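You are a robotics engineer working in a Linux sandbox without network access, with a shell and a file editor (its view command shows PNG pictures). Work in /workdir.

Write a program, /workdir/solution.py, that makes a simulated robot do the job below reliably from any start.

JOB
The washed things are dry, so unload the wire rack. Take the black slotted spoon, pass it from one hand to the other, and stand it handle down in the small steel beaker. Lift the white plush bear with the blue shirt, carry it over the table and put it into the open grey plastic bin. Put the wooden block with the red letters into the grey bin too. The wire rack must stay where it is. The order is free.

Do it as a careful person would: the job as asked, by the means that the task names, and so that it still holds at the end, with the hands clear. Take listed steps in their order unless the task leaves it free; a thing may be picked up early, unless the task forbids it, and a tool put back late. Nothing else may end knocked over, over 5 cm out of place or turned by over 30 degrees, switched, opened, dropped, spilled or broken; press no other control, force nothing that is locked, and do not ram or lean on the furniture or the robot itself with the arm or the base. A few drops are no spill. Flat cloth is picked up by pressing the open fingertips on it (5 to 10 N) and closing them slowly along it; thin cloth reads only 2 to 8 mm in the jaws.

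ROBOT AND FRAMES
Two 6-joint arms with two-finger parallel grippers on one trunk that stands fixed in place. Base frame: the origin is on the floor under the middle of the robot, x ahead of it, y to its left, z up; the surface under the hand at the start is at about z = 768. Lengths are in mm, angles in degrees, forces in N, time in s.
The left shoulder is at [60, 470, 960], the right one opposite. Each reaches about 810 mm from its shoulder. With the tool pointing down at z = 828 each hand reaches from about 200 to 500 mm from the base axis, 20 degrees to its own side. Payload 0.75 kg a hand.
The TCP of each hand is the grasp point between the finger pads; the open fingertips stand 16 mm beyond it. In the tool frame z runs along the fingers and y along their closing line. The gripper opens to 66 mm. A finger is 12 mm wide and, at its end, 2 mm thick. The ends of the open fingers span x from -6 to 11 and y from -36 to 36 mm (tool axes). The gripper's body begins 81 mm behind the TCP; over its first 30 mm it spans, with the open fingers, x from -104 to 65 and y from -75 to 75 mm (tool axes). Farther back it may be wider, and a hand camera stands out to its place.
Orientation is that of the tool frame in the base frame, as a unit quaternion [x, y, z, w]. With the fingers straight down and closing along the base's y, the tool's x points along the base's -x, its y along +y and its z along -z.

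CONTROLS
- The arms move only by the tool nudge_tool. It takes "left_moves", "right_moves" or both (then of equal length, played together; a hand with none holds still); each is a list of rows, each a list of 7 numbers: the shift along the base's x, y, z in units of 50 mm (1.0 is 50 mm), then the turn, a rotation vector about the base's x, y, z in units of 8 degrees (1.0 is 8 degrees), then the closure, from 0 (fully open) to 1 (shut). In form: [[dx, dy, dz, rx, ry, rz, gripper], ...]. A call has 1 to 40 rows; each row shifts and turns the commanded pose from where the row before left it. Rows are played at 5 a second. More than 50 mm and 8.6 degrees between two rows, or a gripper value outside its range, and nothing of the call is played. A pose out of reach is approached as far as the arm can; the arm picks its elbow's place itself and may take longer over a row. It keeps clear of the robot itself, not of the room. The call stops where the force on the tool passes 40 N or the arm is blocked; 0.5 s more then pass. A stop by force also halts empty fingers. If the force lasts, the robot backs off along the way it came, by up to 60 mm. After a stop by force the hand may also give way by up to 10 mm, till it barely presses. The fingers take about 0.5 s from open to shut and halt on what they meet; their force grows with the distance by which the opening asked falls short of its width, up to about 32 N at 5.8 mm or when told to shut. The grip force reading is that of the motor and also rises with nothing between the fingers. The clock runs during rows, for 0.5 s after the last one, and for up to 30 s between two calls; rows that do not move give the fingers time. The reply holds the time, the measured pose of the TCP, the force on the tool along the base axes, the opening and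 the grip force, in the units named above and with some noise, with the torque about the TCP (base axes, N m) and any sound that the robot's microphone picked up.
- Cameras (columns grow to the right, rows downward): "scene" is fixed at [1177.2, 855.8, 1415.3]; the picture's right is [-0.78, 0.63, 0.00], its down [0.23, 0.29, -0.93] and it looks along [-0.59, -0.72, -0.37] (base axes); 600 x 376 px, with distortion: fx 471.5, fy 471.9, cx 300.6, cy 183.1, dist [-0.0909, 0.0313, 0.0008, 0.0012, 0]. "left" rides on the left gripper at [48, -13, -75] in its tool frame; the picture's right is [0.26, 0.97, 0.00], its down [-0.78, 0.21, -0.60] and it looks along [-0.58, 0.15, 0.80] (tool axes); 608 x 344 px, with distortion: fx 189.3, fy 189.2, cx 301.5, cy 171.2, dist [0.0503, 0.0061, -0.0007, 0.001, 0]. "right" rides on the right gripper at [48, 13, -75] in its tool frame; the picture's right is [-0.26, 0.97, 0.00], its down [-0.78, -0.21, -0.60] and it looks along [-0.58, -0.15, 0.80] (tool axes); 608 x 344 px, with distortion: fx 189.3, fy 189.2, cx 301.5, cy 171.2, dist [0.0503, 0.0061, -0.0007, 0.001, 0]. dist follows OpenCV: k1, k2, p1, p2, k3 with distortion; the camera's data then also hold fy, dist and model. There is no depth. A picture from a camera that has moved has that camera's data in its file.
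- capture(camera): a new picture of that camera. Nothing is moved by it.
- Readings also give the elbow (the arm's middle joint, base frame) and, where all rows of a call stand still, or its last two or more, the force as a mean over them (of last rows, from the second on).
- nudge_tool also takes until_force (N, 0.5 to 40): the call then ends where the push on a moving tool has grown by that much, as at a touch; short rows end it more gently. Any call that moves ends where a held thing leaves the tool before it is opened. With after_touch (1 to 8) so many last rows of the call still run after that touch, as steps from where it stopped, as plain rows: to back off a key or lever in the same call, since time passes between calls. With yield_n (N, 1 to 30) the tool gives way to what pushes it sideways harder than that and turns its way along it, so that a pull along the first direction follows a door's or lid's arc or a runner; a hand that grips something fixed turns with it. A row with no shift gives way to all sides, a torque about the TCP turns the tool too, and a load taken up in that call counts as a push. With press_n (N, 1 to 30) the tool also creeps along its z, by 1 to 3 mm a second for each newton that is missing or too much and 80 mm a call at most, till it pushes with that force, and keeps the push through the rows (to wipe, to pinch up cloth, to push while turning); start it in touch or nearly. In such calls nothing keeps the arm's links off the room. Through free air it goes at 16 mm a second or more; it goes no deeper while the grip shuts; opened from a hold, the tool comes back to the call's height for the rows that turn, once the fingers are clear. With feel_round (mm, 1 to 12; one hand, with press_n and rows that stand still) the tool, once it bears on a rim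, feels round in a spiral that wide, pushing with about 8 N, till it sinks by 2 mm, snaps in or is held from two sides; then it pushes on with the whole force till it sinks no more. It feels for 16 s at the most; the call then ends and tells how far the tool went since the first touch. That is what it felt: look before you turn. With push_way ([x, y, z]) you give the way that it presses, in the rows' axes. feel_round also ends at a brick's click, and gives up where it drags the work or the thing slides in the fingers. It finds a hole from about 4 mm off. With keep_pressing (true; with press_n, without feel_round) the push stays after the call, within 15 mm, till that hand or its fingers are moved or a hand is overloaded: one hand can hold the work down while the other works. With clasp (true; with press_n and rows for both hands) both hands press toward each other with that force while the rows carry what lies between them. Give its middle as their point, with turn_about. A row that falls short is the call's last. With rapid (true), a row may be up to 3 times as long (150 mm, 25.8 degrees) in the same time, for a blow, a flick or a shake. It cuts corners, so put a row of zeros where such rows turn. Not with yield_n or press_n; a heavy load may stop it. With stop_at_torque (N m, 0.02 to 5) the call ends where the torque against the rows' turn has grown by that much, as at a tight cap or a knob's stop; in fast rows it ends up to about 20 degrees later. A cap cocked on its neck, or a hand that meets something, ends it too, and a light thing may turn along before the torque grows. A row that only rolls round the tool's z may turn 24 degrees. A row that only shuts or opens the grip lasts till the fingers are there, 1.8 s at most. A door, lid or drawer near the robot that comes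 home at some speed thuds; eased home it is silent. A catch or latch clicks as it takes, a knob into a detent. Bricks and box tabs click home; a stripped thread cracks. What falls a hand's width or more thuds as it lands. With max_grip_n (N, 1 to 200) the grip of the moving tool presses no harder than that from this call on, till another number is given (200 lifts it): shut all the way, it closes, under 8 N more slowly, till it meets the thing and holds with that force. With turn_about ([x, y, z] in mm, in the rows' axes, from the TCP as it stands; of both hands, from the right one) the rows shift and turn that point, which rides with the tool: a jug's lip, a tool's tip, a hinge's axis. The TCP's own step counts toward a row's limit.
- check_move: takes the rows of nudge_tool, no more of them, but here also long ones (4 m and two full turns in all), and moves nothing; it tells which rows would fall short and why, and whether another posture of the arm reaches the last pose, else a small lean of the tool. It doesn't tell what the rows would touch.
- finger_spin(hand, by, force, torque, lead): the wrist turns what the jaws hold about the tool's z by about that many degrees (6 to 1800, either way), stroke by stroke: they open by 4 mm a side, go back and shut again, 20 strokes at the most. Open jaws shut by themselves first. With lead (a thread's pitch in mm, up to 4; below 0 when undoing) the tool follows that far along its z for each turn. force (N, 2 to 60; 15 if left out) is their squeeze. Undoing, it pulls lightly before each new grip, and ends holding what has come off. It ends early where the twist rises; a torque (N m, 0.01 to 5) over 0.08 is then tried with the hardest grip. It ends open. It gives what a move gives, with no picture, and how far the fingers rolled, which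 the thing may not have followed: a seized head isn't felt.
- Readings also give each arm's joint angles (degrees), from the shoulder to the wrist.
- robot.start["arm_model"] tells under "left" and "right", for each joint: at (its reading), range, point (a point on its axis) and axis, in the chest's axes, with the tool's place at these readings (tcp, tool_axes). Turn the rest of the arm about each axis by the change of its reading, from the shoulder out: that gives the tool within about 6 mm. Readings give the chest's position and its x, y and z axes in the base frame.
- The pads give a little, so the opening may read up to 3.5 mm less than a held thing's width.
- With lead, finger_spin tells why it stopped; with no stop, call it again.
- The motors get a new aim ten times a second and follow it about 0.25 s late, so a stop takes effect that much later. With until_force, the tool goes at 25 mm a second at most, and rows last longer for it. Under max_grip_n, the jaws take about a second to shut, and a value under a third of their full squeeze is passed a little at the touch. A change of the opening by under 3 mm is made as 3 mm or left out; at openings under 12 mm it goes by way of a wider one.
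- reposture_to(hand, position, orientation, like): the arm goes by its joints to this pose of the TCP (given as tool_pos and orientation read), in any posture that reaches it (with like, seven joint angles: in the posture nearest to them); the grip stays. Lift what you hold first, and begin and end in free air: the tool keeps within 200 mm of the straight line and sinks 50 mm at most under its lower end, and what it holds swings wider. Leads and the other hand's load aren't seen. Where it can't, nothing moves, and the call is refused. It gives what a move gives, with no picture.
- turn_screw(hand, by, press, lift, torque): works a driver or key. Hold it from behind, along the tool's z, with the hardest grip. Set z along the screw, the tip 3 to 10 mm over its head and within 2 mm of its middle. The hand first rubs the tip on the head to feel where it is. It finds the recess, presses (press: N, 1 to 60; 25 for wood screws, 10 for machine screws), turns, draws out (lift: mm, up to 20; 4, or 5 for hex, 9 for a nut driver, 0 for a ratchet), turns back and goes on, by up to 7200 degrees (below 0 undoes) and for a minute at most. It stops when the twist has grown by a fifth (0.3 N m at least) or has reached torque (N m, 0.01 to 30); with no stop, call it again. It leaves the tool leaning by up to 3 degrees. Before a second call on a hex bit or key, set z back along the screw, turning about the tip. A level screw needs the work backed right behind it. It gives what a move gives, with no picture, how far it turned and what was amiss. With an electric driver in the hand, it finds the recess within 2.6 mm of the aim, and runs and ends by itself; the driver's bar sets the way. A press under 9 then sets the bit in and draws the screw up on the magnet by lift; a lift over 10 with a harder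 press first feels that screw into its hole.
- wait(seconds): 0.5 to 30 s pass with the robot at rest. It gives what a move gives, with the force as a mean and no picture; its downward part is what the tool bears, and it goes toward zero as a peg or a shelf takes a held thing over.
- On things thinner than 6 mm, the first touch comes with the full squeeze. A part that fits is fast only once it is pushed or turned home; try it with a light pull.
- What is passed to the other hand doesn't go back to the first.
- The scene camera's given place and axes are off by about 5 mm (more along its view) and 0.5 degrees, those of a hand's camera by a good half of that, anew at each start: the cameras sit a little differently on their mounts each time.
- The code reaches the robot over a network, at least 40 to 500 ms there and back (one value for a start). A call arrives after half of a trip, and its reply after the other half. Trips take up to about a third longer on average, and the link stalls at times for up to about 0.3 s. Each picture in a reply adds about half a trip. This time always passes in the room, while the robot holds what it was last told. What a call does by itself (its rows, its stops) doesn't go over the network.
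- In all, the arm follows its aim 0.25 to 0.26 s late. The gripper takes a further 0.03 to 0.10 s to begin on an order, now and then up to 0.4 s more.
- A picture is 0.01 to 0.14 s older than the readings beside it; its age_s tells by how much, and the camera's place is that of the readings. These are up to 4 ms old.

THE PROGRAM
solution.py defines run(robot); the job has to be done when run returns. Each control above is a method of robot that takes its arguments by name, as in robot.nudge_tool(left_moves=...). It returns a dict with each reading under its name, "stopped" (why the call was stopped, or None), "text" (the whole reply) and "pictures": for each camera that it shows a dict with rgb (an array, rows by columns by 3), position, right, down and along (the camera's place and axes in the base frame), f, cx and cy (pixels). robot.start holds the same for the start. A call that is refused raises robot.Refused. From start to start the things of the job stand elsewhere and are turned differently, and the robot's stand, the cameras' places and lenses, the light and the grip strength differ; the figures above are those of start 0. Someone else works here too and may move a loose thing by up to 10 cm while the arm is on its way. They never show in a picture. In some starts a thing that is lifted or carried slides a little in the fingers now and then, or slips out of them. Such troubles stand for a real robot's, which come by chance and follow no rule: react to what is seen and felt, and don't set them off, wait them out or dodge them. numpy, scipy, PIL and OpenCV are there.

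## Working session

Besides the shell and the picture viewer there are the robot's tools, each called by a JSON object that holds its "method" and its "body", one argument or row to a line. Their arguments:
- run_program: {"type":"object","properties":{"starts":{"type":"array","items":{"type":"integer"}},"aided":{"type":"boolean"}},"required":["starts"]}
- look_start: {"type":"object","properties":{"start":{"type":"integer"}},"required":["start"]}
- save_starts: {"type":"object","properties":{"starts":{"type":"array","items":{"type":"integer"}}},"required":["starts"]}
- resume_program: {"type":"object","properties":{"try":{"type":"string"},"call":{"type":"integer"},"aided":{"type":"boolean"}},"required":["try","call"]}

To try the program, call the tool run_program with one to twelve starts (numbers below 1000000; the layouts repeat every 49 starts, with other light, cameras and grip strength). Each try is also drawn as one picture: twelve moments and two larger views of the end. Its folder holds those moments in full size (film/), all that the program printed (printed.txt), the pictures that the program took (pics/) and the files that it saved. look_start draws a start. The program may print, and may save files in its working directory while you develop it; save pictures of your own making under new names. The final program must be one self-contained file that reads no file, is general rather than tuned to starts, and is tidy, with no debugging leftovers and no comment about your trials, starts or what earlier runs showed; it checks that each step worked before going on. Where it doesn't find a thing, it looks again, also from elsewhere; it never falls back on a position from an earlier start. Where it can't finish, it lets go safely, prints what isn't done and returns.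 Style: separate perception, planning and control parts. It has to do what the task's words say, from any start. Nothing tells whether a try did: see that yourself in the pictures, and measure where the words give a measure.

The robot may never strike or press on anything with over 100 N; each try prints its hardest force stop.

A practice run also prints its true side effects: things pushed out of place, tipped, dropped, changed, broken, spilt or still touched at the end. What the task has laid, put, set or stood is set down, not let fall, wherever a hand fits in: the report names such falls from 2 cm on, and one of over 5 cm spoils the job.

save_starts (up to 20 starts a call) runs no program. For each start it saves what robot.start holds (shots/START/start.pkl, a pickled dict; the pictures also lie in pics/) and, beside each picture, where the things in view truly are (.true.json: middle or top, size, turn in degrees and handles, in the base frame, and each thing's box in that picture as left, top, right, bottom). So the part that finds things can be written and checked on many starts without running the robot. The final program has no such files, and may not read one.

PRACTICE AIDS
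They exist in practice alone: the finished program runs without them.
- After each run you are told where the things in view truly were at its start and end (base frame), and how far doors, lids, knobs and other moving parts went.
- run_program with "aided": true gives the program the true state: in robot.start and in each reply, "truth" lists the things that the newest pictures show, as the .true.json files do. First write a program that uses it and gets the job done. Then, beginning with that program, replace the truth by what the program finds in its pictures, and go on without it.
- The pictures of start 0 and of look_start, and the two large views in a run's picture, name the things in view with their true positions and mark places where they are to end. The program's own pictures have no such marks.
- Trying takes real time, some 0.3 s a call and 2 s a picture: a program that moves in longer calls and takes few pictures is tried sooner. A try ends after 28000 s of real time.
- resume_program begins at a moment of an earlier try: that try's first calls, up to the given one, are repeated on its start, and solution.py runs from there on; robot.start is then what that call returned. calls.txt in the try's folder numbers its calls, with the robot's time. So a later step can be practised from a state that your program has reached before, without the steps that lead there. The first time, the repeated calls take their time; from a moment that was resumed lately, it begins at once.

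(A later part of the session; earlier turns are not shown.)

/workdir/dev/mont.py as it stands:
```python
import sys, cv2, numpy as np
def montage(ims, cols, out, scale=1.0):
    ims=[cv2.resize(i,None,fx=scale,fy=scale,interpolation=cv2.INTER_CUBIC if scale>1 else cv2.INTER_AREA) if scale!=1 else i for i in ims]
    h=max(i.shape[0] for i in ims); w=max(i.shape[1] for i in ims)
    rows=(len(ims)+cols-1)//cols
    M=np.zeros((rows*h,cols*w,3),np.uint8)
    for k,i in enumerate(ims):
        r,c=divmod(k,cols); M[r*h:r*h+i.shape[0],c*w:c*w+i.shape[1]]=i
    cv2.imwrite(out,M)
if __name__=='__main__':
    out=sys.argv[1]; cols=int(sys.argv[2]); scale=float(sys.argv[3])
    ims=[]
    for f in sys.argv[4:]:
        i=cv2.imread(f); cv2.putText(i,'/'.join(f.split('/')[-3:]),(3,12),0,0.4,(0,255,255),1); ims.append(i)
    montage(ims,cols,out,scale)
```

```bash
cd /workdir; python3 dev/mont.py view/a.png 3 1 shots/{1,2,3,4,5,6}/pics/000_right.png shots/{1,2,3,4,5,6}/pics/000_left.png; python3 - <<'E'
import pickle,numpy as np
for s in range(0,60):
    d=pickle.load(open(f'/workdir/shots/{s}/start.pkl','rb'))
    p=d['pictures']
    print(s,d['left_tool_pos'],d['right_tool_pos'],d['left_orientation'],p['scene']['position'],p['scene']['f'],p['scene']['rgb'].shape,p['left']['f'],p['right']['f'],p['left']['rgb'].shape)
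E
```

```text
0 [345.5, 77.9, 1028.5] [335.2, -250.7, 1082.2] [0.0, 1.0, 0.006, -0.003] [1177.2  855.8 1415.3] 471.5 (376, 600, 3) 189.3 189.3 (344, 608, 3)
1 [353.3, 31.2, 1027.8] [365.7, -301.4, 1084.5] [0.001, 1.0, 0.006, -0.004] [ 993.8 -931.1 1199. ] 375.7 (376, 600, 3) 189.3 189.3 (344, 608, 3)
2 [288.1, 35.0, 1050.4] [340.3, -330.2, 1076.7] [0.001, 1.0, 0.007, -0.004] [  494.8 -1145.6  1221.5] 361.3 (376, 600, 3) 189.3 189.3 (344, 608, 3)
3 [354.0, 22.7, 1027.0] [340.2, -243.7, 1072.5] [0.001, 1.0, 0.006, -0.004] [1127.3  314.3 1266. ] 455.8 (376, 600, 3) 189.3 189.3 (344, 608, 3)
4 [351.4, 44.0, 1027.7] [415.4, -370.1, 1083.8] [0.001, 1.0, 0.006, -0.003] [ 570.2  709.6 1211.3] 416.0 (376, 600, 3) 189.3 189.3 (344, 608, 3)
5 [354.3, 20.1, 1024.8] [280.1, -217.6, 1151.8] [0.001, 1.0, 0.008, -0.005] [1083.5  684.9 1345.6] 471.5 (376, 600, 3) 189.3 189.3 (344, 608, 3)
6 [350.5, 50.8, 1027.8] [318.5, -271.3, 1065.3] [0.001, 1.0, 0.005, -0.003] [1147.6  310.4 1303. ] 452.2 (376, 600, 3) 189.3 189.3 (344, 608, 3)
7 [343.0, 89.7, 1028.1] [295.0, -196.6, 1126.3] [0.001, 1.0, 0.005, -0.003] [ 701.  1046.5 1218.5] 471.5 (376, 600, 3) 189.3 189.3 (344, 608, 3)
8 [353.0, 29.9, 1028.0] [276.6, -222.0, 1141.3] [0.001, 1.0, 0.005, -0.003] [  454.8 -1162.9  1186. ] 380.9 (376, 600, 3) 189.3 189.3 (344, 608, 3)
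9 [279.8, 77.7, 1098.2] [346.6, -234.5, 1065.7] [0.001, 1.0, 0.006, -0.003] [1249.5  -77.3 1192.7] 420.5 (376, 600, 3) 189.3 189.3 (344, 608, 3)
10 [348.0, 67.2, 1028.3] [300.9, -188.0, 1130.7] [0.001, 1.0, 0.006, -0.004] [ 317.   826.3 1177.4] 434.5 (376, 600, 3) 189.3 189.3 (344, 608, 3)
11 [353.3, 23.0, 1027.1] [365.5, -410.2, 1086.5] [0.001, 1.0, 0.007, -0.004] [   -6.8 -1167.9  1155.4] 471.5 (376, 600, 3) 189.3 189.3 (344, 608, 3)
12 [284.0, 59.0, 1057.5] [272.0, -226.8, 1140.8] [0.0, 1.0, 0.007, -0.003] [ 838.6 -755.4 1265.2] 370.2 (376, 600, 3) 189.3 189.3 (344, 608, 3)
13 [290.0, -0.5, 1027.4] [434.2, -359.0, 1060.1] [0.0, 1.0, 0.006, -0.003] [  258.6 -1155.7  1212. ] 411.5 (376, 600, 3) 189.3 189.3 (344, 608, 3)
14 [290.2, 10.9, 1070.3] [312.9, -278.2, 1143.0] [0.001, 1.0, 0.006, -0.004] [ 557.4  789.  1201.1] 440.2 (376, 600, 3) 189.3 189.3 (344, 608, 3)
15 [353.6, 26.0, 1027.0] [286.5, -208.2, 1128.4] [0.0, 1.0, 0.007, -0.004] [1226.7 -102.3 1137.6] 434.9 (376, 600, 3) 189.3 189.3 (344, 608, 3)
16 [349.8, 56.2, 1028.0] [370.9, -273.6, 1057.5] [0.0, 1.0, 0.006, -0.004] [1148.3  357.5 1241.4] 441.5 (376, 600, 3) 189.3 189.3 (344, 608, 3)
17 [289.7, 8.9, 1027.3] [322.8, -328.6, 1061.7] [0.001, 1.0, 0.007, -0.003] [ 990.2  395.7 1151.1] 449.6 (376, 600, 3) 189.3 189.3 (344, 608, 3)
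18 [351.1, 47.2, 1028.0] [286.1, -208.8, 1129.4] [0.002, 1.0, 0.006, -0.004] [1059.7 -503.7 1334.4] 444.1 (376, 600, 3) 189.3 189.3 (344, 608, 3)
19 [330.0, 128.2, 1028.8] [312.5, -166.6, 1108.2] [0.001, 1.0, 0.005, -0.004] [ 837.3 1071.8 1329.2] 471.5 (376, 600, 3) 189.3 189.3 (344, 608, 3)
20 [290.3, -5.6, 1027.8] [375.9, -392.2, 1108.9] [0.0, 1.0, 0.006, -0.003] [1157.4  255.2 1379. ] 431.9 (376, 600, 3) 189.3 189.3 (344, 608, 3)
21 [344.3, 82.2, 1027.7] [296.0, -194.3, 1091.8] [0.001, 1.0, 0.006, -0.004] [ 889.  -725.2 1211.6] 381.0 (376, 600, 3) 189.3 189.3 (344, 608, 3)
22 [289.7, -4.0, 1026.5] [316.1, -273.9, 1134.8] [0.001, 1.0, 0.008, -0.003] [1066.7  283.2 1192. ] 450.4 (376, 600, 3) 189.3 189.3 (344, 608, 3)
23 [342.8, 89.2, 1028.0] [421.8, -346.1, 1054.6] [0.001, 1.0, 0.006, -0.004] [1019.3  893.1 1325. ] 471.5 (376, 600, 3) 189.3 189.3 (344, 608, 3)
24 [283.2, 62.9, 1059.2] [374.5, -314.5, 1080.5] [0.001, 1.0, 0.006, -0.003] [  276.5 -1145.   1216.5] 444.3 (376, 600, 3) 189.3 189.3 (344, 608, 3)
25 [351.0, 47.4, 1026.9] [386.0, -304.4, 1086.5] [0.001, 1.0, 0.007, -0.004] [ 869.8 -947.5 1170.8] 382.0 (376, 600, 3) 189.3 189.3 (344, 608, 3)
26 [350.4, 53.5, 1028.0] [305.7, -180.4, 1113.0] [0.0, 1.0, 0.006, -0.003] [ 847.2  594.  1302.9] 412.5 (376, 600, 3) 189.3 189.3 (344, 608, 3)
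27 [284.4, 54.7, 1058.2] [344.2, -237.8, 1052.5] [0.0, 1.0, 0.006, -0.003] [1171.5  807.3 1240.6] 471.5 (376, 600, 3) 189.3 189.3 (344, 608, 3)
28 [289.4, 11.9, 1027.9] [277.3, -355.1, 1127.6] [0.001, 1.0, 0.006, -0.003] [ 866.1  426.8 1342.7] 381.2 (376, 600, 3) 189.3 189.3 (344, 608, 3)
29 [287.1, 43.3, 1049.7] [407.0, -278.5, 1053.4] [0.001, 1.0, 0.006, -0.003] [1203.5  896.8 1254.5] 471.5 (376, 600, 3) 189.3 189.3 (344, 608, 3)
30 [290.1, -0.4, 1027.5] [277.0, -221.5, 1135.0] [0.001, 1.0, 0.006, -0.003] [   40.7 -1125.3  1350. ] 471.5 (376, 600, 3) 189.3 189.3 (344, 608, 3)
31 [342.7, 90.7, 1028.5] [310.3, -170.7, 1087.6] [0.0, 1.0, 0.005, -0.003] [1028.7  472.7 1240.3] 450.1 (376, 600, 3) 189.3 189.3 (344, 608, 3)
32 [282.6, 66.6, 1057.5] [310.7, -170.6, 1115.6] [0.001, 1.0, 0.007, -0.002] [1146.4  821.2 1374.7] 471.5 (376, 600, 3) 189.3 189.3 (344, 608, 3)
33 [337.5, 108.0, 1028.7] [294.6, -197.4, 1122.0] [0.001, 1.0, 0.005, -0.004] [ 931.4  664.  1259.5] 429.8 (376, 600, 3) 189.3 189.3 (344, 608, 3)
34 [286.3, 49.9, 1091.3] [303.3, -287.8, 1122.3] [0.0, 1.0, 0.006, -0.003] [1227.6 -288.7 1195.5] 458.4 (376, 600, 3) 189.3 189.3 (344, 608, 3)
35 [289.0, 23.7, 1058.1] [314.9, -275.6, 1108.0] [0.001, 1.0, 0.005, -0.004] [1220.5 -715.3 1196.1] 383.7 (376, 600, 3) 189.3 189.3 (344, 608, 3)
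36 [289.3, 24.7, 1065.8] [295.6, -195.5, 1098.2] [0.0, 1.0, 0.006, -0.003] [ 732.7  741.9 1266.3] 396.7 (376, 600, 3) 189.3 189.3 (344, 608, 3)
37 [348.2, 66.1, 1027.2] [314.9, -276.0, 1151.7] [0.001, 1.0, 0.007, -0.004] [ 667.1 -971.2 1250.3] 361.4 (376, 600, 3) 189.3 189.3 (344, 608, 3)
38 [353.5, 20.7, 1027.5] [335.6, -336.8, 1153.6] [0.002, 1.0, 0.006, -0.004] [  723.  -1104.8  1204.5] 369.8 (376, 600, 3) 189.3 189.3 (344, 608, 3)
39 [289.9, -10.3, 1027.6] [302.4, -332.0, 1103.6] [0.001, 1.0, 0.006, -0.004] [  309.8 -1170.6  1256.2] 397.7 (376, 600, 3) 189.3 189.3 (344, 608, 3)
40 [349.8, 56.5, 1027.3] [338.4, -246.2, 1070.8] [0.002, 1.0, 0.006, -0.005] [ 932.5  547.5 1262.2] 438.7 (376, 600, 3) 189.3 189.3 (344, 608, 3)
41 [287.5, 40.7, 1073.5] [382.2, -305.1, 1074.6] [0.0, 1.0, 0.007, -0.004] [  -74.6 -1079.4  1300. ] 463.1 (376, 600, 3) 189.3 189.3 (344, 608, 3)
42 [336.5, 110.5, 1029.6] [370.1, -194.6, 1029.6] [0.0, 1.0, 0.004, -0.004] [ 904.1  931.5 1450.7] 471.5 (376, 600, 3) 189.3 189.3 (344, 608, 3)
43 [279.7, 78.0, 1057.0] [290.9, -201.6, 1121.5] [0.0, 1.0, 0.006, -0.003] [ 639.6 -960.  1321.9] 348.2 (376, 600, 3) 189.3 189.3 (344, 608, 3)
44 [283.1, 61.1, 1073.3] [425.7, -318.8, 1059.6] [0.001, 1.0, 0.006, -0.004] [ 942.1 -736.2 1105.6] 381.6 (376, 600, 3) 189.3 189.3 (344, 608, 3)
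45 [348.1, 67.9, 1027.7] [362.1, -209.0, 1030.0] [0.001, 1.0, 0.005, -0.004] [1404.6  569.8 1336.5] 471.5 (376, 600, 3) 189.3 189.3 (344, 608, 3)
46 [290.3, -2.5, 1026.4] [293.6, -363.2, 1112.8] [0.0, 1.0, 0.007, -0.004] [1669.9  709.5 1531.1] 471.5 (376, 600, 3) 189.3 189.3 (344, 608, 3)
47 [351.8, 40.1, 1027.2] [312.5, -279.1, 1157.7] [0.0, 1.0, 0.006, -0.005] [  294.3 -1102.6  1149. ] 399.8 (376, 600, 3) 189.3 189.3 (344, 608, 3)
48 [286.6, 46.1, 1061.8] [339.9, -243.9, 1085.6] [0.001, 1.0, 0.006, -0.003] [ 581.8  708.8 1202.8] 409.7 (376, 600, 3) 189.3 189.3 (344, 608, 3)
49 [353.1, 28.8, 1027.5] [298.0, -191.8, 1086.0] [0.001, 1.0, 0.006, -0.004] [  257.1 -1090.5  1327.2] 434.0 (376, 600, 3) 189.3 189.3 (344, 608, 3)
50 [289.7, 16.9, 1052.7] [282.6, -213.5, 1134.9] [0.001, 1.0, 0.006, -0.002] [ 859.4 -960.2 1391.3] 335.3 (376, 600, 3) 189.3 189.3 (344, 608, 3)
51 [351.8, 40.7, 1027.4] [296.4, -296.0, 1105.2] [0.001, 1.0, 0.006, -0.004] [1064.3  261.4 1223.9] 459.5 (376, 600, 3) 189.3 189.3 (344, 608, 3)
52 [353.8, 15.5, 1027.9] [348.3, -232.3, 1086.5] [0.0, 1.0, 0.005, -0.003] [1526.2  331.9 1259.1] 471.5 (376, 600, 3) 189.3 189.3 (344, 608, 3)
53 [289.4, 22.7, 1072.1] [331.7, -254.8, 1112.4] [0.001, 1.0, 0.006, -0.003] [1044.7  427.8 1152.8] 453.7 (376, 600, 3) 189.3 189.3 (344, 608, 3)
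54 [289.8, 6.6, 1027.7] [309.2, -331.9, 1144.3] [0.001, 1.0, 0.007, -0.003] [ 726.7  503.8 1314.4] 382.2 (376, 600, 3) 189.3 189.3 (344, 608, 3)
55 [282.4, 66.2, 1081.5] [441.3, -309.4, 1029.1] [0.001, 1.0, 0.005, -0.003] [1423.9  565.8 1286. ] 471.5 (376, 600, 3) 189.3 189.3 (344, 608, 3)
56 [285.3, 55.9, 1078.7] [298.5, -191.3, 1136.9] [0.001, 1.0, 0.006, -0.003] [1033.8  336.5 1341.3] 406.2 (376, 600, 3) 189.3 189.3 (344, 608, 3)
57 [354.0, 18.4, 1027.6] [309.8, -281.1, 1150.8] [0.001, 1.0, 0.005, -0.003] [1244.2 -181.  1134.2] 451.7 (376, 600, 3) 189.3 189.3 (344, 608, 3)
58 [285.2, 54.1, 1071.7] [317.0, -157.3, 1029.7] [0.001, 1.0, 0.006, -0.004] [ 818.9 1007.2 1406.2] 471.5 (376, 600, 3) 189.3 189.3 (344, 608, 3)
59 [345.2, 80.2, 1028.5] [353.4, -267.1, 1030.4] [0.001, 1.0, 0.006, -0.004] [ 923.  1031.1 1189.4] 471.5 (376, 600, 3) 189.3 189.3 (344, 608, 3)
```

View /workdir/view/a.png

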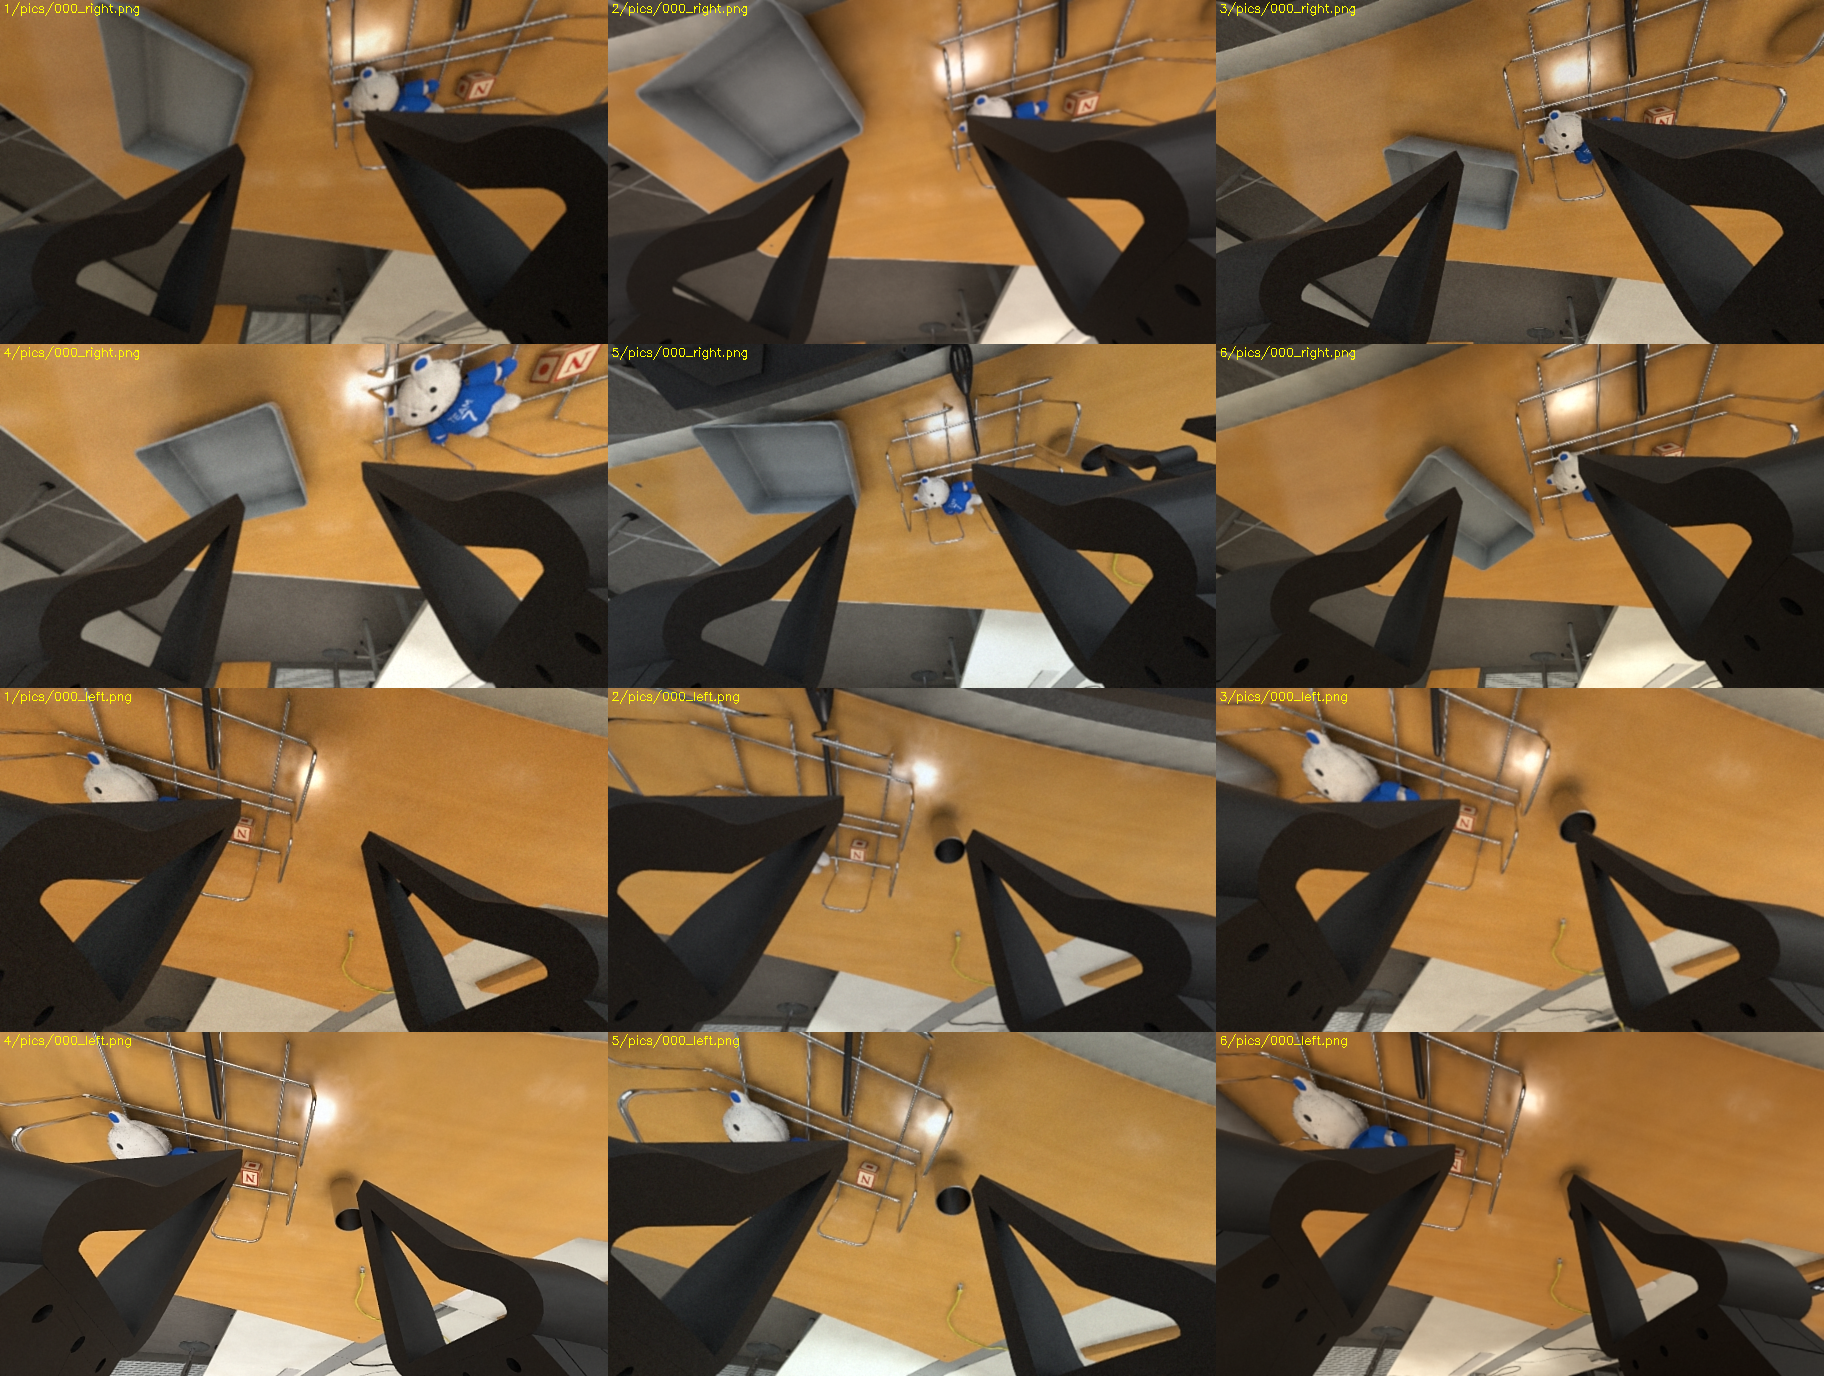

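```bash
cd /workdir; cat > dev/explore_head.py <<'E'
import pickle, time, os
import numpy as np
from scipy.spatial.transform import Rotation as Rot
np.set_printoptions(precision=1, suppress=True, linewidth=200)
DOWN = Rot.from_quat([0,1,0,0])
def ori(yaw=0, pitch=0, roll=0):
    # pitch>0: fingers lean outward (+x at yaw 0)
    return Rot.from_euler('z',yaw,degrees=True)*Rot.from_euler('y',-pitch,degrees=True)*Rot.from_euler('x',roll,degrees=True)*DOWN
class Ex:
    def __init__(s, robot):
        s.r=robot; s.last=robot.start; s.log=[]
        s.cmd={h:(np.array(robot.start[h+'_tool_pos']),Rot.from_quat(robot.start[h+'_orientation'])) for h in ('left','right')}
        s.g={'left':0,'right':0}
        s.keep('start',robot.start)
    def keep(s,tag,rep):
        s.last=rep; s.log.append((tag,dict(rep)))
    def rows(s,h,p,R,g=None,mm=35,deg=7,tail=1):
        p0,R0=s.cmd[h]; p=np.array(p,float)
        rv=(R*R0.inv()).as_rotvec(degrees=True); d=p-p0
        n=int(max(1,np.ceil(max(np.linalg.norm(d)/mm,np.linalg.norm(rv)/deg))))
        if g is not None: s.g[h]=g
        return [list(d/n/50)+list(rv/n/8)+[s.g[h]]]*n+[[0]*6+[s.g[h]]]*tail
    def go(s,h,p,R,g=None,mm=35,deg=7,tail=1,**kw):
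        rows=s.rows(h,p,R,g,mm,deg,tail)
        t=time.time()
        rep=s.r.nudge_tool(**{h+'_moves':rows},**kw)
        s.cmd[h]=(np.array(p,float),R)
        s.keep('go',rep)
        pm=np.array(rep[h+'_tool_pos']); Rm=Rot.from_quat(rep[h+'_orientation'])
        print('go',h,np.array(p),'err',pm-p,'rot',(Rm*R.inv()).as_rotvec(degrees=True),'F',rep[h+'_wrist_force'],'w',rep[h+'_width'],'stop',rep['stopped'],'t',rep['t'],'pics',list(rep.get('pictures',{})),'real %.1f'%(time.time()-t))
        return rep
    def cap(s,c):
        t=time.time(); rep=s.r.capture(camera=c); s.keep('cap_'+c,rep); return rep
    def save(s):
        pickle.dump(s.log,open('log.pkl','wb'))
E
cat dev/explore_head.py > solution.py; cat >> solution.py <<'E'
def run(robot):
    print(os.getcwd(), os.listdir('.'), os.path.exists('/workdir/dev'))
    e=Ex(robot)
    rep=e.go('left',[330,250,1050],ori())
    print(rep['text']); print(rep.keys())
    for p,R in [([380,-115,1050],ori()),([450,-115,1050],ori()),([520,-115,1000],ori(0,-10)),([450,-115,1000],ori(0,0)),([380,-115,960],ori(0,0)),([320,-115,960],ori(0,0)),([320,-115,960],ori(0,20)),([420,-250,960],ori(60,20))]:
        e.go('right',p,R)
        rep=e.cap('right')
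    print(rep['text']); print(rep.keys())
    e.save()
E
```

```text
(no output)
```

{"method": "run_program", "body": {
  "starts": [0],
  "aided": true
}}

```text
start 0: the program ran to its end; ended at 20 s after 17 calls; force stops 0; side effects: none; picture: runs/004_start0/film.png
truly, at the start (base frame, mm): slotted spoon middle [341.0, -96.0, 779.0], turned -84.0 degrees; steel beaker top [426.0, 205.0, 771.0], turned 82.0 degrees; plush toy middle [526.0, -174.0, 802.0]; grey toy bin top [567.0, -461.0, 772.0], turned -147.0 degrees; letter block middle [532.0, -35.0, 785.0], turned -90.0 degrees; steel beaker middle [426.0, 205.0, 818.0], turned 82.0 degrees; wire rack middle [472.0, -115.0, 823.0], turned -91.0 degrees; grey toy bin middle [567.0, -461.0, 805.0], turned -147.0 degrees
truly, at the end (base frame, mm): slotted spoon middle [341.0, -96.0, 779.0], turned -84.0 degrees; steel beaker top [426.0, 205.0, 771.0], turned 82.0 degrees; plush toy middle [526.0, -174.0, 802.0]; letter block middle [532.0, -35.0, 785.0], turned -90.0 degrees; steel beaker middle [426.0, 205.0, 818.0], turned 82.0 degrees; wire rack middle [472.0, -115.0, 823.0], turned -91.0 degrees; grey toy bin middle [567.0, -461.0, 805.0], turned -147.0 degrees
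ir/runs/004_start0 ['.link', 'solution.py', 'printed.txt', 'pics'] True
go left [ 330  250 1050] err [ 1.2  0.  -1.2] rot [0.3 0.7 0.3] F [13.4, -12.1, 5.5] w 65.9 stop None t 1.9 pics [] real 2.3
t: 1.9
left_tool_pos: [331.2, 250.0, 1048.8]
left_orientation: [-0.003, 1.0, 0.003, -0.006]
left_wrist_force: [13.4, -12.1, 5.5]
left_torque: [0.3, 0.21, 0.0]
left_width: 65.9
left_grip_force: 0.1
left_joint angles: [39.0, -1.4, 0.0, 93.9, 0.2, 88.3, 39.2]
left_elbow: [101.1, 437.0, 1261.2]
right_tool_pos: [335.3, -250.6, 1082.3]
right_orientation: [0.0, 1.0, -0.003, -0.004]
right_wrist_force: [-1.5, -1.3, -1.7]
right_torque: [0.04, -0.16, -0.05]
right_width: 65.9
right_grip_force: 0.1
right_joint angles: [38.6, -0.9, 0.0, 86.9, 0.0, 94.6, 38.5]
right_elbow: [102.8, -436.0, 1261.0]
left joints allow a turn about the tool's z of: [210.0, -130.0]
chest position: [0.1, -0.2, 959.7]
chest axes: [[1.0, 0.0, 0.0], [0.0, 1.0, 0.0], [0.0, 0.0, 1.0]]
dict_keys(['stopped', 'text', 't', 'left_tool_pos', 'left_orientation', 'left_wrist_force', 'left_torque', 'left_width', 'left_grip_force', 'left_joint angles', 'left_elbow', 'right_tool_pos', 'right_orientation', 'right_wrist_force', 'right_torque', 'right_width', 'right_grip_force', 'right_joint angles', 'right_elbow', "left joints allow a turn about the tool's z of", 'chest position', 'chest axes', 'truth', 'pictures'])
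go right [ 380 -115 1050] err [-0.7 -2.4 -1.1] rot [-0.1  0.2 -0.1] F [-16.9, -18.8, -11.0] w 65.9 stop None t 4.1 pics [] real 2.4
go right [ 450 -115 1050] err [-0.8  0.2 -0.1] rot [ 0.   0.  -0.1] F [-23.2, -20.8, -13.0] w 65.9 stop None t 6.0 pics [] real 1.6
go right [ 520 -115 1000] err [-63.2  -0.5  43.1] rot [-0.1 -9.2 -0.2] F [-17.0, -13.6, -7.0] w 65.9 stop None t 7.5 pics [] real 1.2
go right [ 450 -115 1000] err [-60.6   1.2  28.8] rot [-1.  -7.7  0.3] F [17.0, 18.5, 7.5] w 65.9 stop None t 9.6 pics [] real 1.8
go right [ 380 -115  960] err [-60.9  -0.7  32.8] rot [-1.1 -8.   0.3] F [13.1, 17.4, 3.7] w 65.9 stop None t 11.7 pics [] real 1.7
go right [ 320 -115  960] err [-60.5   0.6  35.5] rot [-1.1 -8.3  0.3] F [8.3, 18.0, 3.5] w 65.9 stop None t 13.6 pics [] real 2.0
go right [ 320 -115  960] err [-62.   -0.4  36.8] rot [-1.2 -8.6  0.4] F [5.9, 17.0, 2.6] w 65.9 stop None t 15.8 pics [] real 2.0
go right [ 420 -250  960] err [-66.2  -2.4  45.7] rot [ 8.  -3.9  0.2] F [-12.7, -4.6, -5.9] w 65.9 stop None t 19.1 pics [] real 2.8
taken
dict_keys(['stopped', 'text', 'taken', 'truth', 'pictures'])
```

```bash
cd /workdir; ls -R runs/004_start0 | head -60; cat runs/004_start0/calls.txt | cut -c1-200; python3 dev/mont.py view/a.png 2 1.5 runs/004_start0/pics/*right.png
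```

```text
runs/004_start0:
calls.txt
film
film.png
log.pkl
pics
printed.txt
solution.py

runs/004_start0/film:
00_0s.png
01_0s.png
02_6s.png
03_6s.png
04_6s.png
05_12s.png
06_12s.png
07_19s.png
08_19s.png
09_19s.png
10_20s.png
11_20s.png

runs/004_start0/pics:
000_left.json
000_left.png
000_right.json
000_right.png
000_scene.json
000_scene.png
003_right.json
003_right.png
006_right.json
006_right.png
008_right.json
008_right.png
010_right.json
010_right.png
013_right.json
013_right.png
015_right.json
015_right.png
017_right.json
017_right.png
020_right.json
020_right.png
1 1.9 s nudge_tool
2 4.1 s nudge_tool
3 4.4 s capture
4 6.0 s nudge_tool
5 6.3 s capture
6 7.5 s nudge_tool
7 7.8 s capture
8 9.6 s nudge_tool
9 9.9 s capture
10 11.7 s nudge_tool
11 12.0 s capture
12 13.6 s nudge_tool
13 13.9 s capture
14 15.8 s nudge_tool
15 16.1 s capture
16 19.1 s nudge_tool
17 19.4 s capture
```

View /workdir/view/a.png

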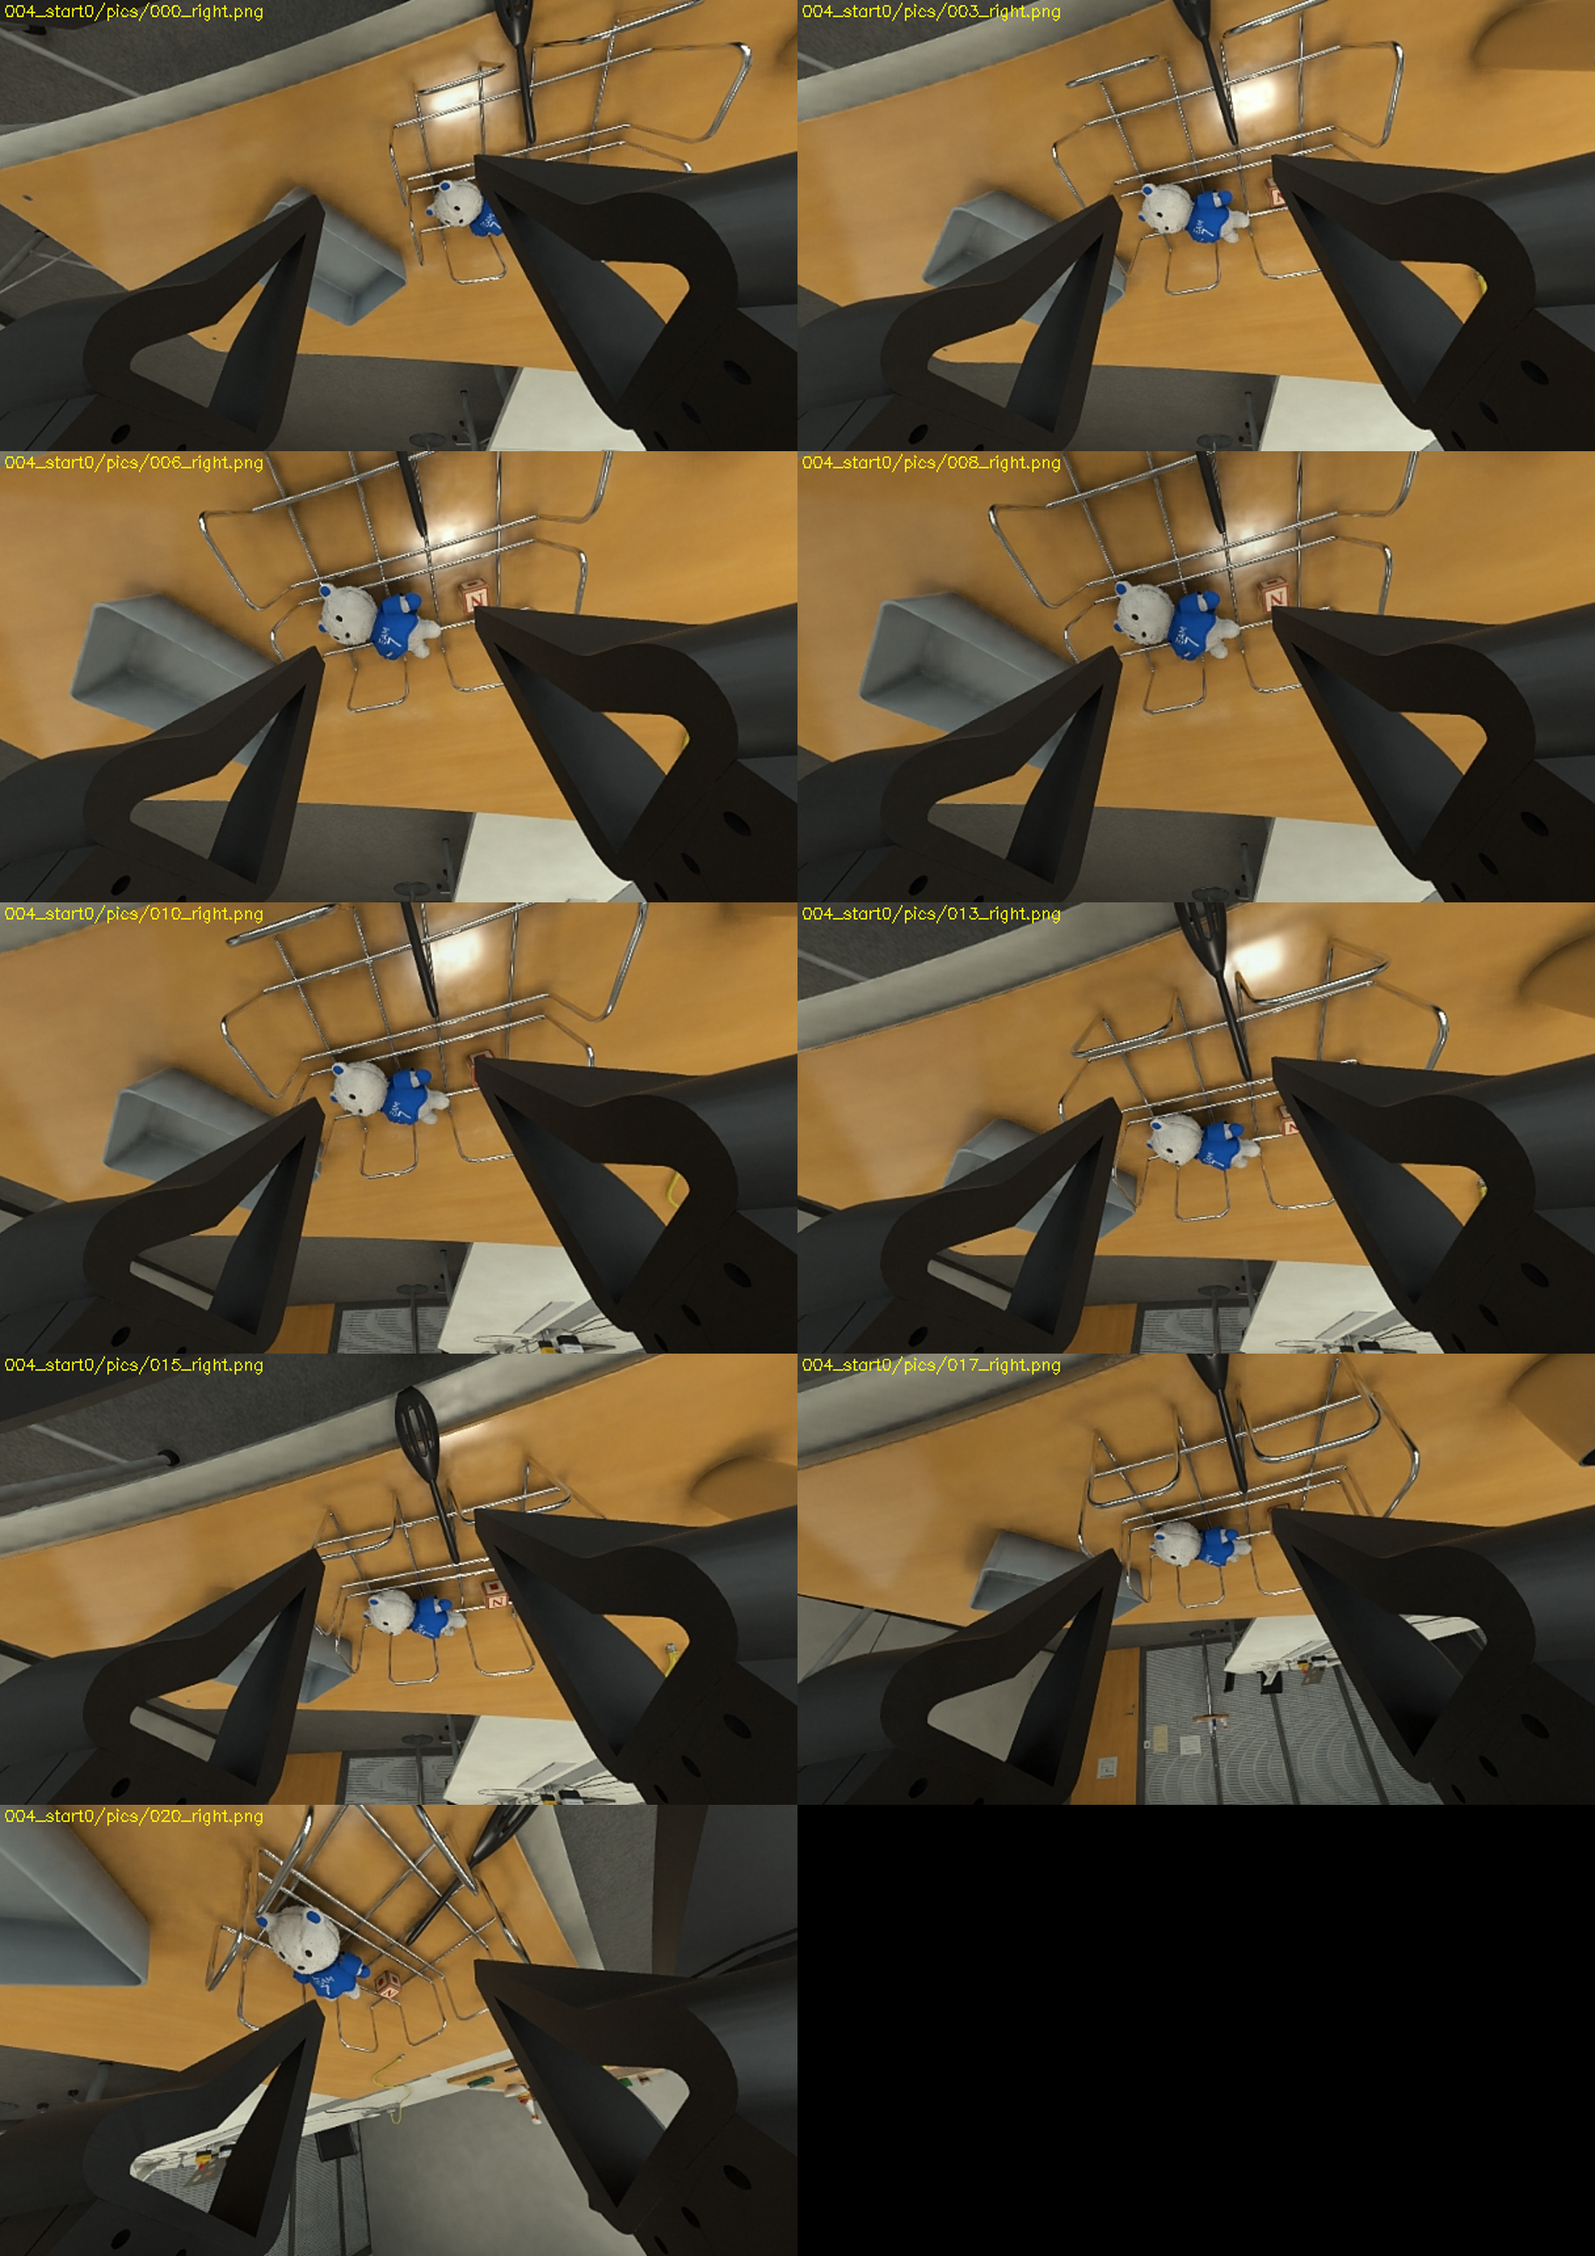

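View /workdir/runs/004_start0/film.png

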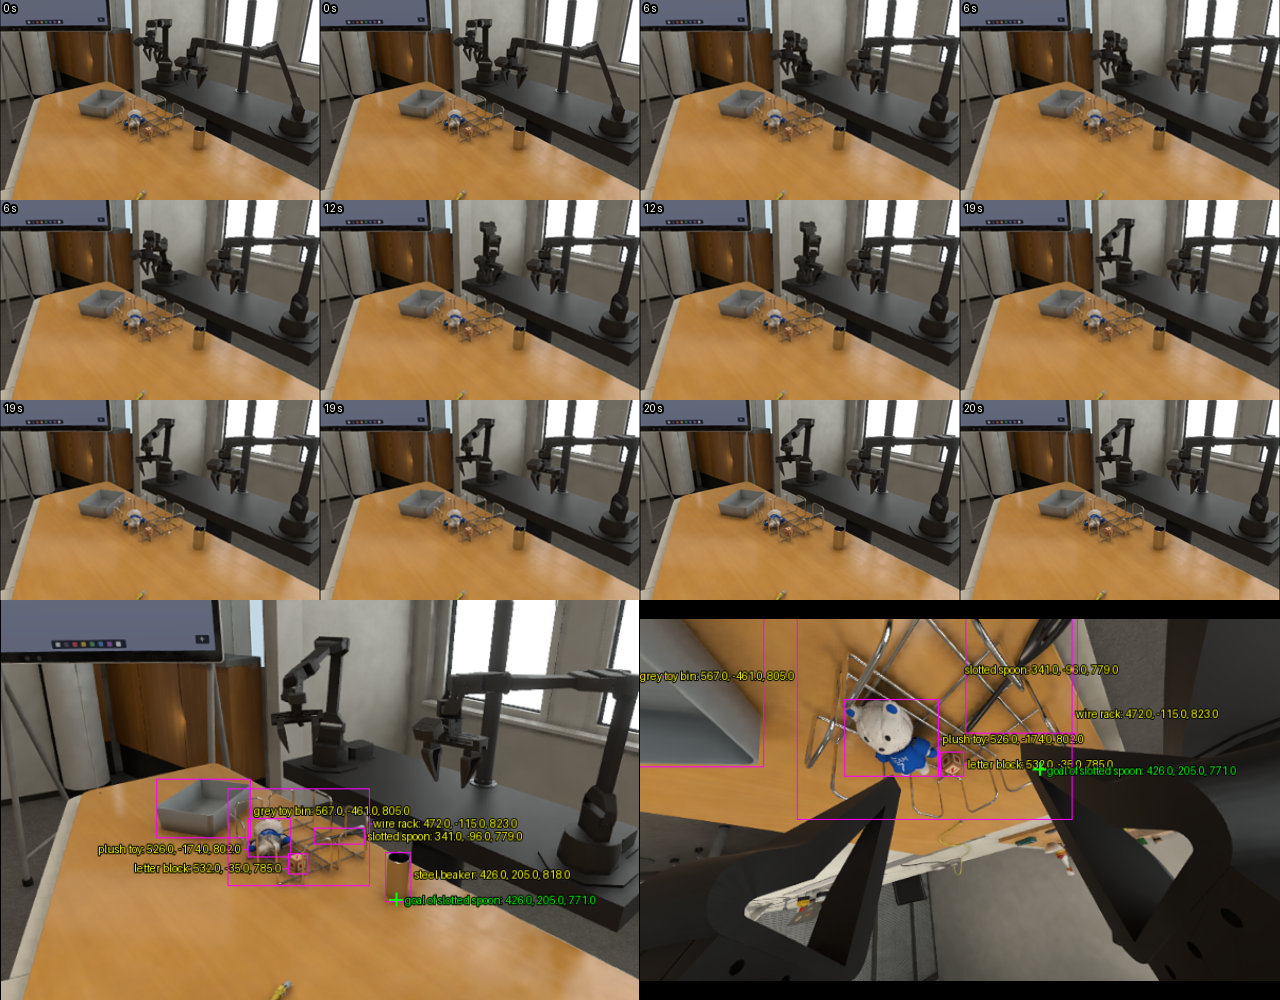

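```bash
cd /workdir; cat > dev/geo.py <<'E'
import json,pickle,glob,numpy as np,cv2
from scipy.spatial.transform import Rotation as Rot
np.set_printoptions(precision=2, suppress=True, linewidth=200)
class Cam:
    def __init__(s,p):
        s.t=np.array(p['position'],float); R=np.array([p['right'],p['down'],p['along']],float).T
        u,_,v=np.linalg.svd(R); s.R=u@v
        s.fx=p['f']; s.fy=p['fy']; s.cx=p['cx']; s.cy=p['cy']; s.d=np.array(p['dist'],float); s.rgb=p.get('rgb')
    def moved(s,rv,dt):
        import copy
        c=copy.copy(s); c.R=Rot.from_rotvec(rv,degrees=True).as_matrix()@s.R; c.t=s.t+dt; return c
    def proj(s,P):
        q=(np.asarray(P,float)-s.t)@s.R
        z=np.maximum(q[...,2],1e-3); x=q[...,0]/z; y=q[...,1]/z
        r2=x*x+y*y; k1,k2,p1,p2,k3=s.d; f=1+k1*r2+k2*r2*r2
        return np.stack([s.fx*(x*f+2*p1*x*y+p2*(r2+2*x*x))+s.cx, s.fy*(y*f+p1*(r2+2*y*y)+2*p2*x*y)+s.cy],-1)
    def rays(s,uv):
        uv=np.asarray(uv,float); K=np.array([[s.fx,0,s.cx],[0,s.fy,s.cy],[0,0,1]])
        n=cv2.undistortPointsIter(uv.reshape(-1,1,2),K,s.d,None,None,(3,30,1e-6)).reshape(-1,2)
        d=np.c_[n,np.ones(len(n))]@s.R.T
        return (d/np.linalg.norm(d,axis=1,keepdims=True)).reshape(uv.shape[:-1]+(3,))
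    def onz(s,uv,z):
        d=s.rays(uv); return s.t+d*((z-s.t[2])/d[...,2:3])
def truth(s):
    T={}
    for c in ['scene','left','right']:
        for t in json.load(open(f'/workdir/shots/{s}/pics/000_{c}.true.json'))['things']:
            if 'centre' in t: T[t['name']]=t
    return T
def start(s): return pickle.load(open(f'/workdir/shots/{s}/start.pkl','rb'))
def boxpts(t):
    s=np.array(t['size'])/2; g=np.array([[a,b,c] for a in(-1,1) for b in(-1,1) for c in(-1,1)])*s
    return Rot.from_euler('z',t['yaw'],degrees=True).apply(g)+t['centre']
E
python3 - <<'E'
import sys; sys.path.insert(0,'/workdir/dev')
from geo import *
for s in [0,1,3]:
  for cn in ['scene','right']:
    c=Cam(start(s)['pictures'][cn])
    for t in json.load(open(f'/workdir/shots/{s}/pics/000_{cn}.true.json'))['things']:
        if 'box' in t and 'size' in t and t['tilt']==0:
            uv=c.proj(boxpts(t)); print(s,cn,t['name'],t['box'],np.r_[uv.min(0),uv.max(0)]-t['box'])
L=pickle.load(open('/workdir/runs/004_start0/log.pkl','rb'))
print(L[3][0],L[3][1]['truth'])
E
```

```text
0 scene letter block [270, 238, 288, 257] [-1.    3.71 -0.89  4.88]
0 scene steel beaker [361, 237, 385, 283] [-4.26  2.12  4.51  7.51]
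0 scene wire rack [213, 177, 346, 268] [-9.75 -0.79 10.72 14.42]
0 scene grey toy bin [146, 168, 234, 223] [-3.67  3.61  1.82  7.38]
0 right steel beaker [594, 2, 659, 56] [-13.17 -41.74 234.41   0.24]
0 right wire rack [296, -9, 580, 221] [-13.8  -33.42  50.87  -4.38]
0 right grey toy bin [195, 142, 311, 250] [-26.19 -14.18  -1.82  -6.97]
1 scene letter block [370, 178, 385, 191] [-2.96  1.19 -0.88  5.28]
1 scene wire rack [280, 141, 412, 222] [-15.57  -2.62   7.91  11.58]
1 scene steel beaker [416, 138, 435, 171] [-4.37  1.26  0.42  2.91]
1 scene grey toy bin [164, 196, 274, 296] [-7.38  1.6  -2.3   8.15]
1 right letter block [454, 70, 498, 101] [-10.11   6.59 -13.42   5.63]
1 right wire rack [322, -36, 666, 170] [ -17.47 -351.43  315.16   15.12]
1 right grey toy bin [93, -3, 254, 171] [ 9.71 39.24  3.93 33.38]
3 scene letter block [320, 271, 344, 299] [1.94 1.56 3.13 2.95]
3 scene steel beaker [412, 245, 447, 307] [-2.19  0.89  8.5   5.08]
3 scene wire rack [220, 187, 408, 320] [-15.73  -3.99  12.55  16.16]
3 scene grey toy bin [106, 188, 219, 276] [2.14 1.74 6.59 7.6 ]
3 right letter block [427, 105, 460, 126] [-13.89  -4.44 -14.3    2.92]
3 right steel beaker [552, -3, 660, 65] [-31.73 -22.66  76.01   2.19]
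3 right wire rack [286, -35, 660, 206] [ -28.16 -154.23   72.01   -3.58]
3 right grey toy bin [165, 135, 303, 232] [-14.84  -8.82  -6.52  -5.79]
cap_right [{'name': 'slotted spoon', 'centre': [341.0, -96.0, 779.0], 'size': [41.0, 12.0, 208.0], 'yaw': -84.0, 'tilt': 99, 'foot_top_z': [758.0, 801.0]}, {'name': 'steel beaker', 'top': [426.0, 205.0, 771.0], 'size': [32.0, 32.0], 'yaw': 82.0}, {'name': 'plush toy', 'centre': [526.0, -174.0, 802.0], 'corners': [[594.0, -117.0, 808.0], [552.0, -87.0, 811.0], [459.0, -213.0, 811.0], [519.0, -251.0, 791.0]], 'top_z': 840.0}, {'name': 'letter block', 'centre': [532.0, -35.0, 785.0], 'size': [34.0, 34.0, 34.0], 'yaw': -90.0, 'tilt': 0, 'foot_top_z': [768.0, 802.0]}, {'name': 'steel beaker', 'centre': [426.0, 205.0, 818.0], 'size': [52.0, 51.0, 100.0], 'yaw': 82.0, 'tilt': 0, 'foot_top_z': [768.0, 868.0]}, {'name': 'wire rack', 'centre': [472.0, -115.0, 823.0], 'size': [327.0, 292.0, 112.0], 'yaw': -91.0, 'tilt': 0, 'foot_top_z': [767.0, 879.0]}]
```

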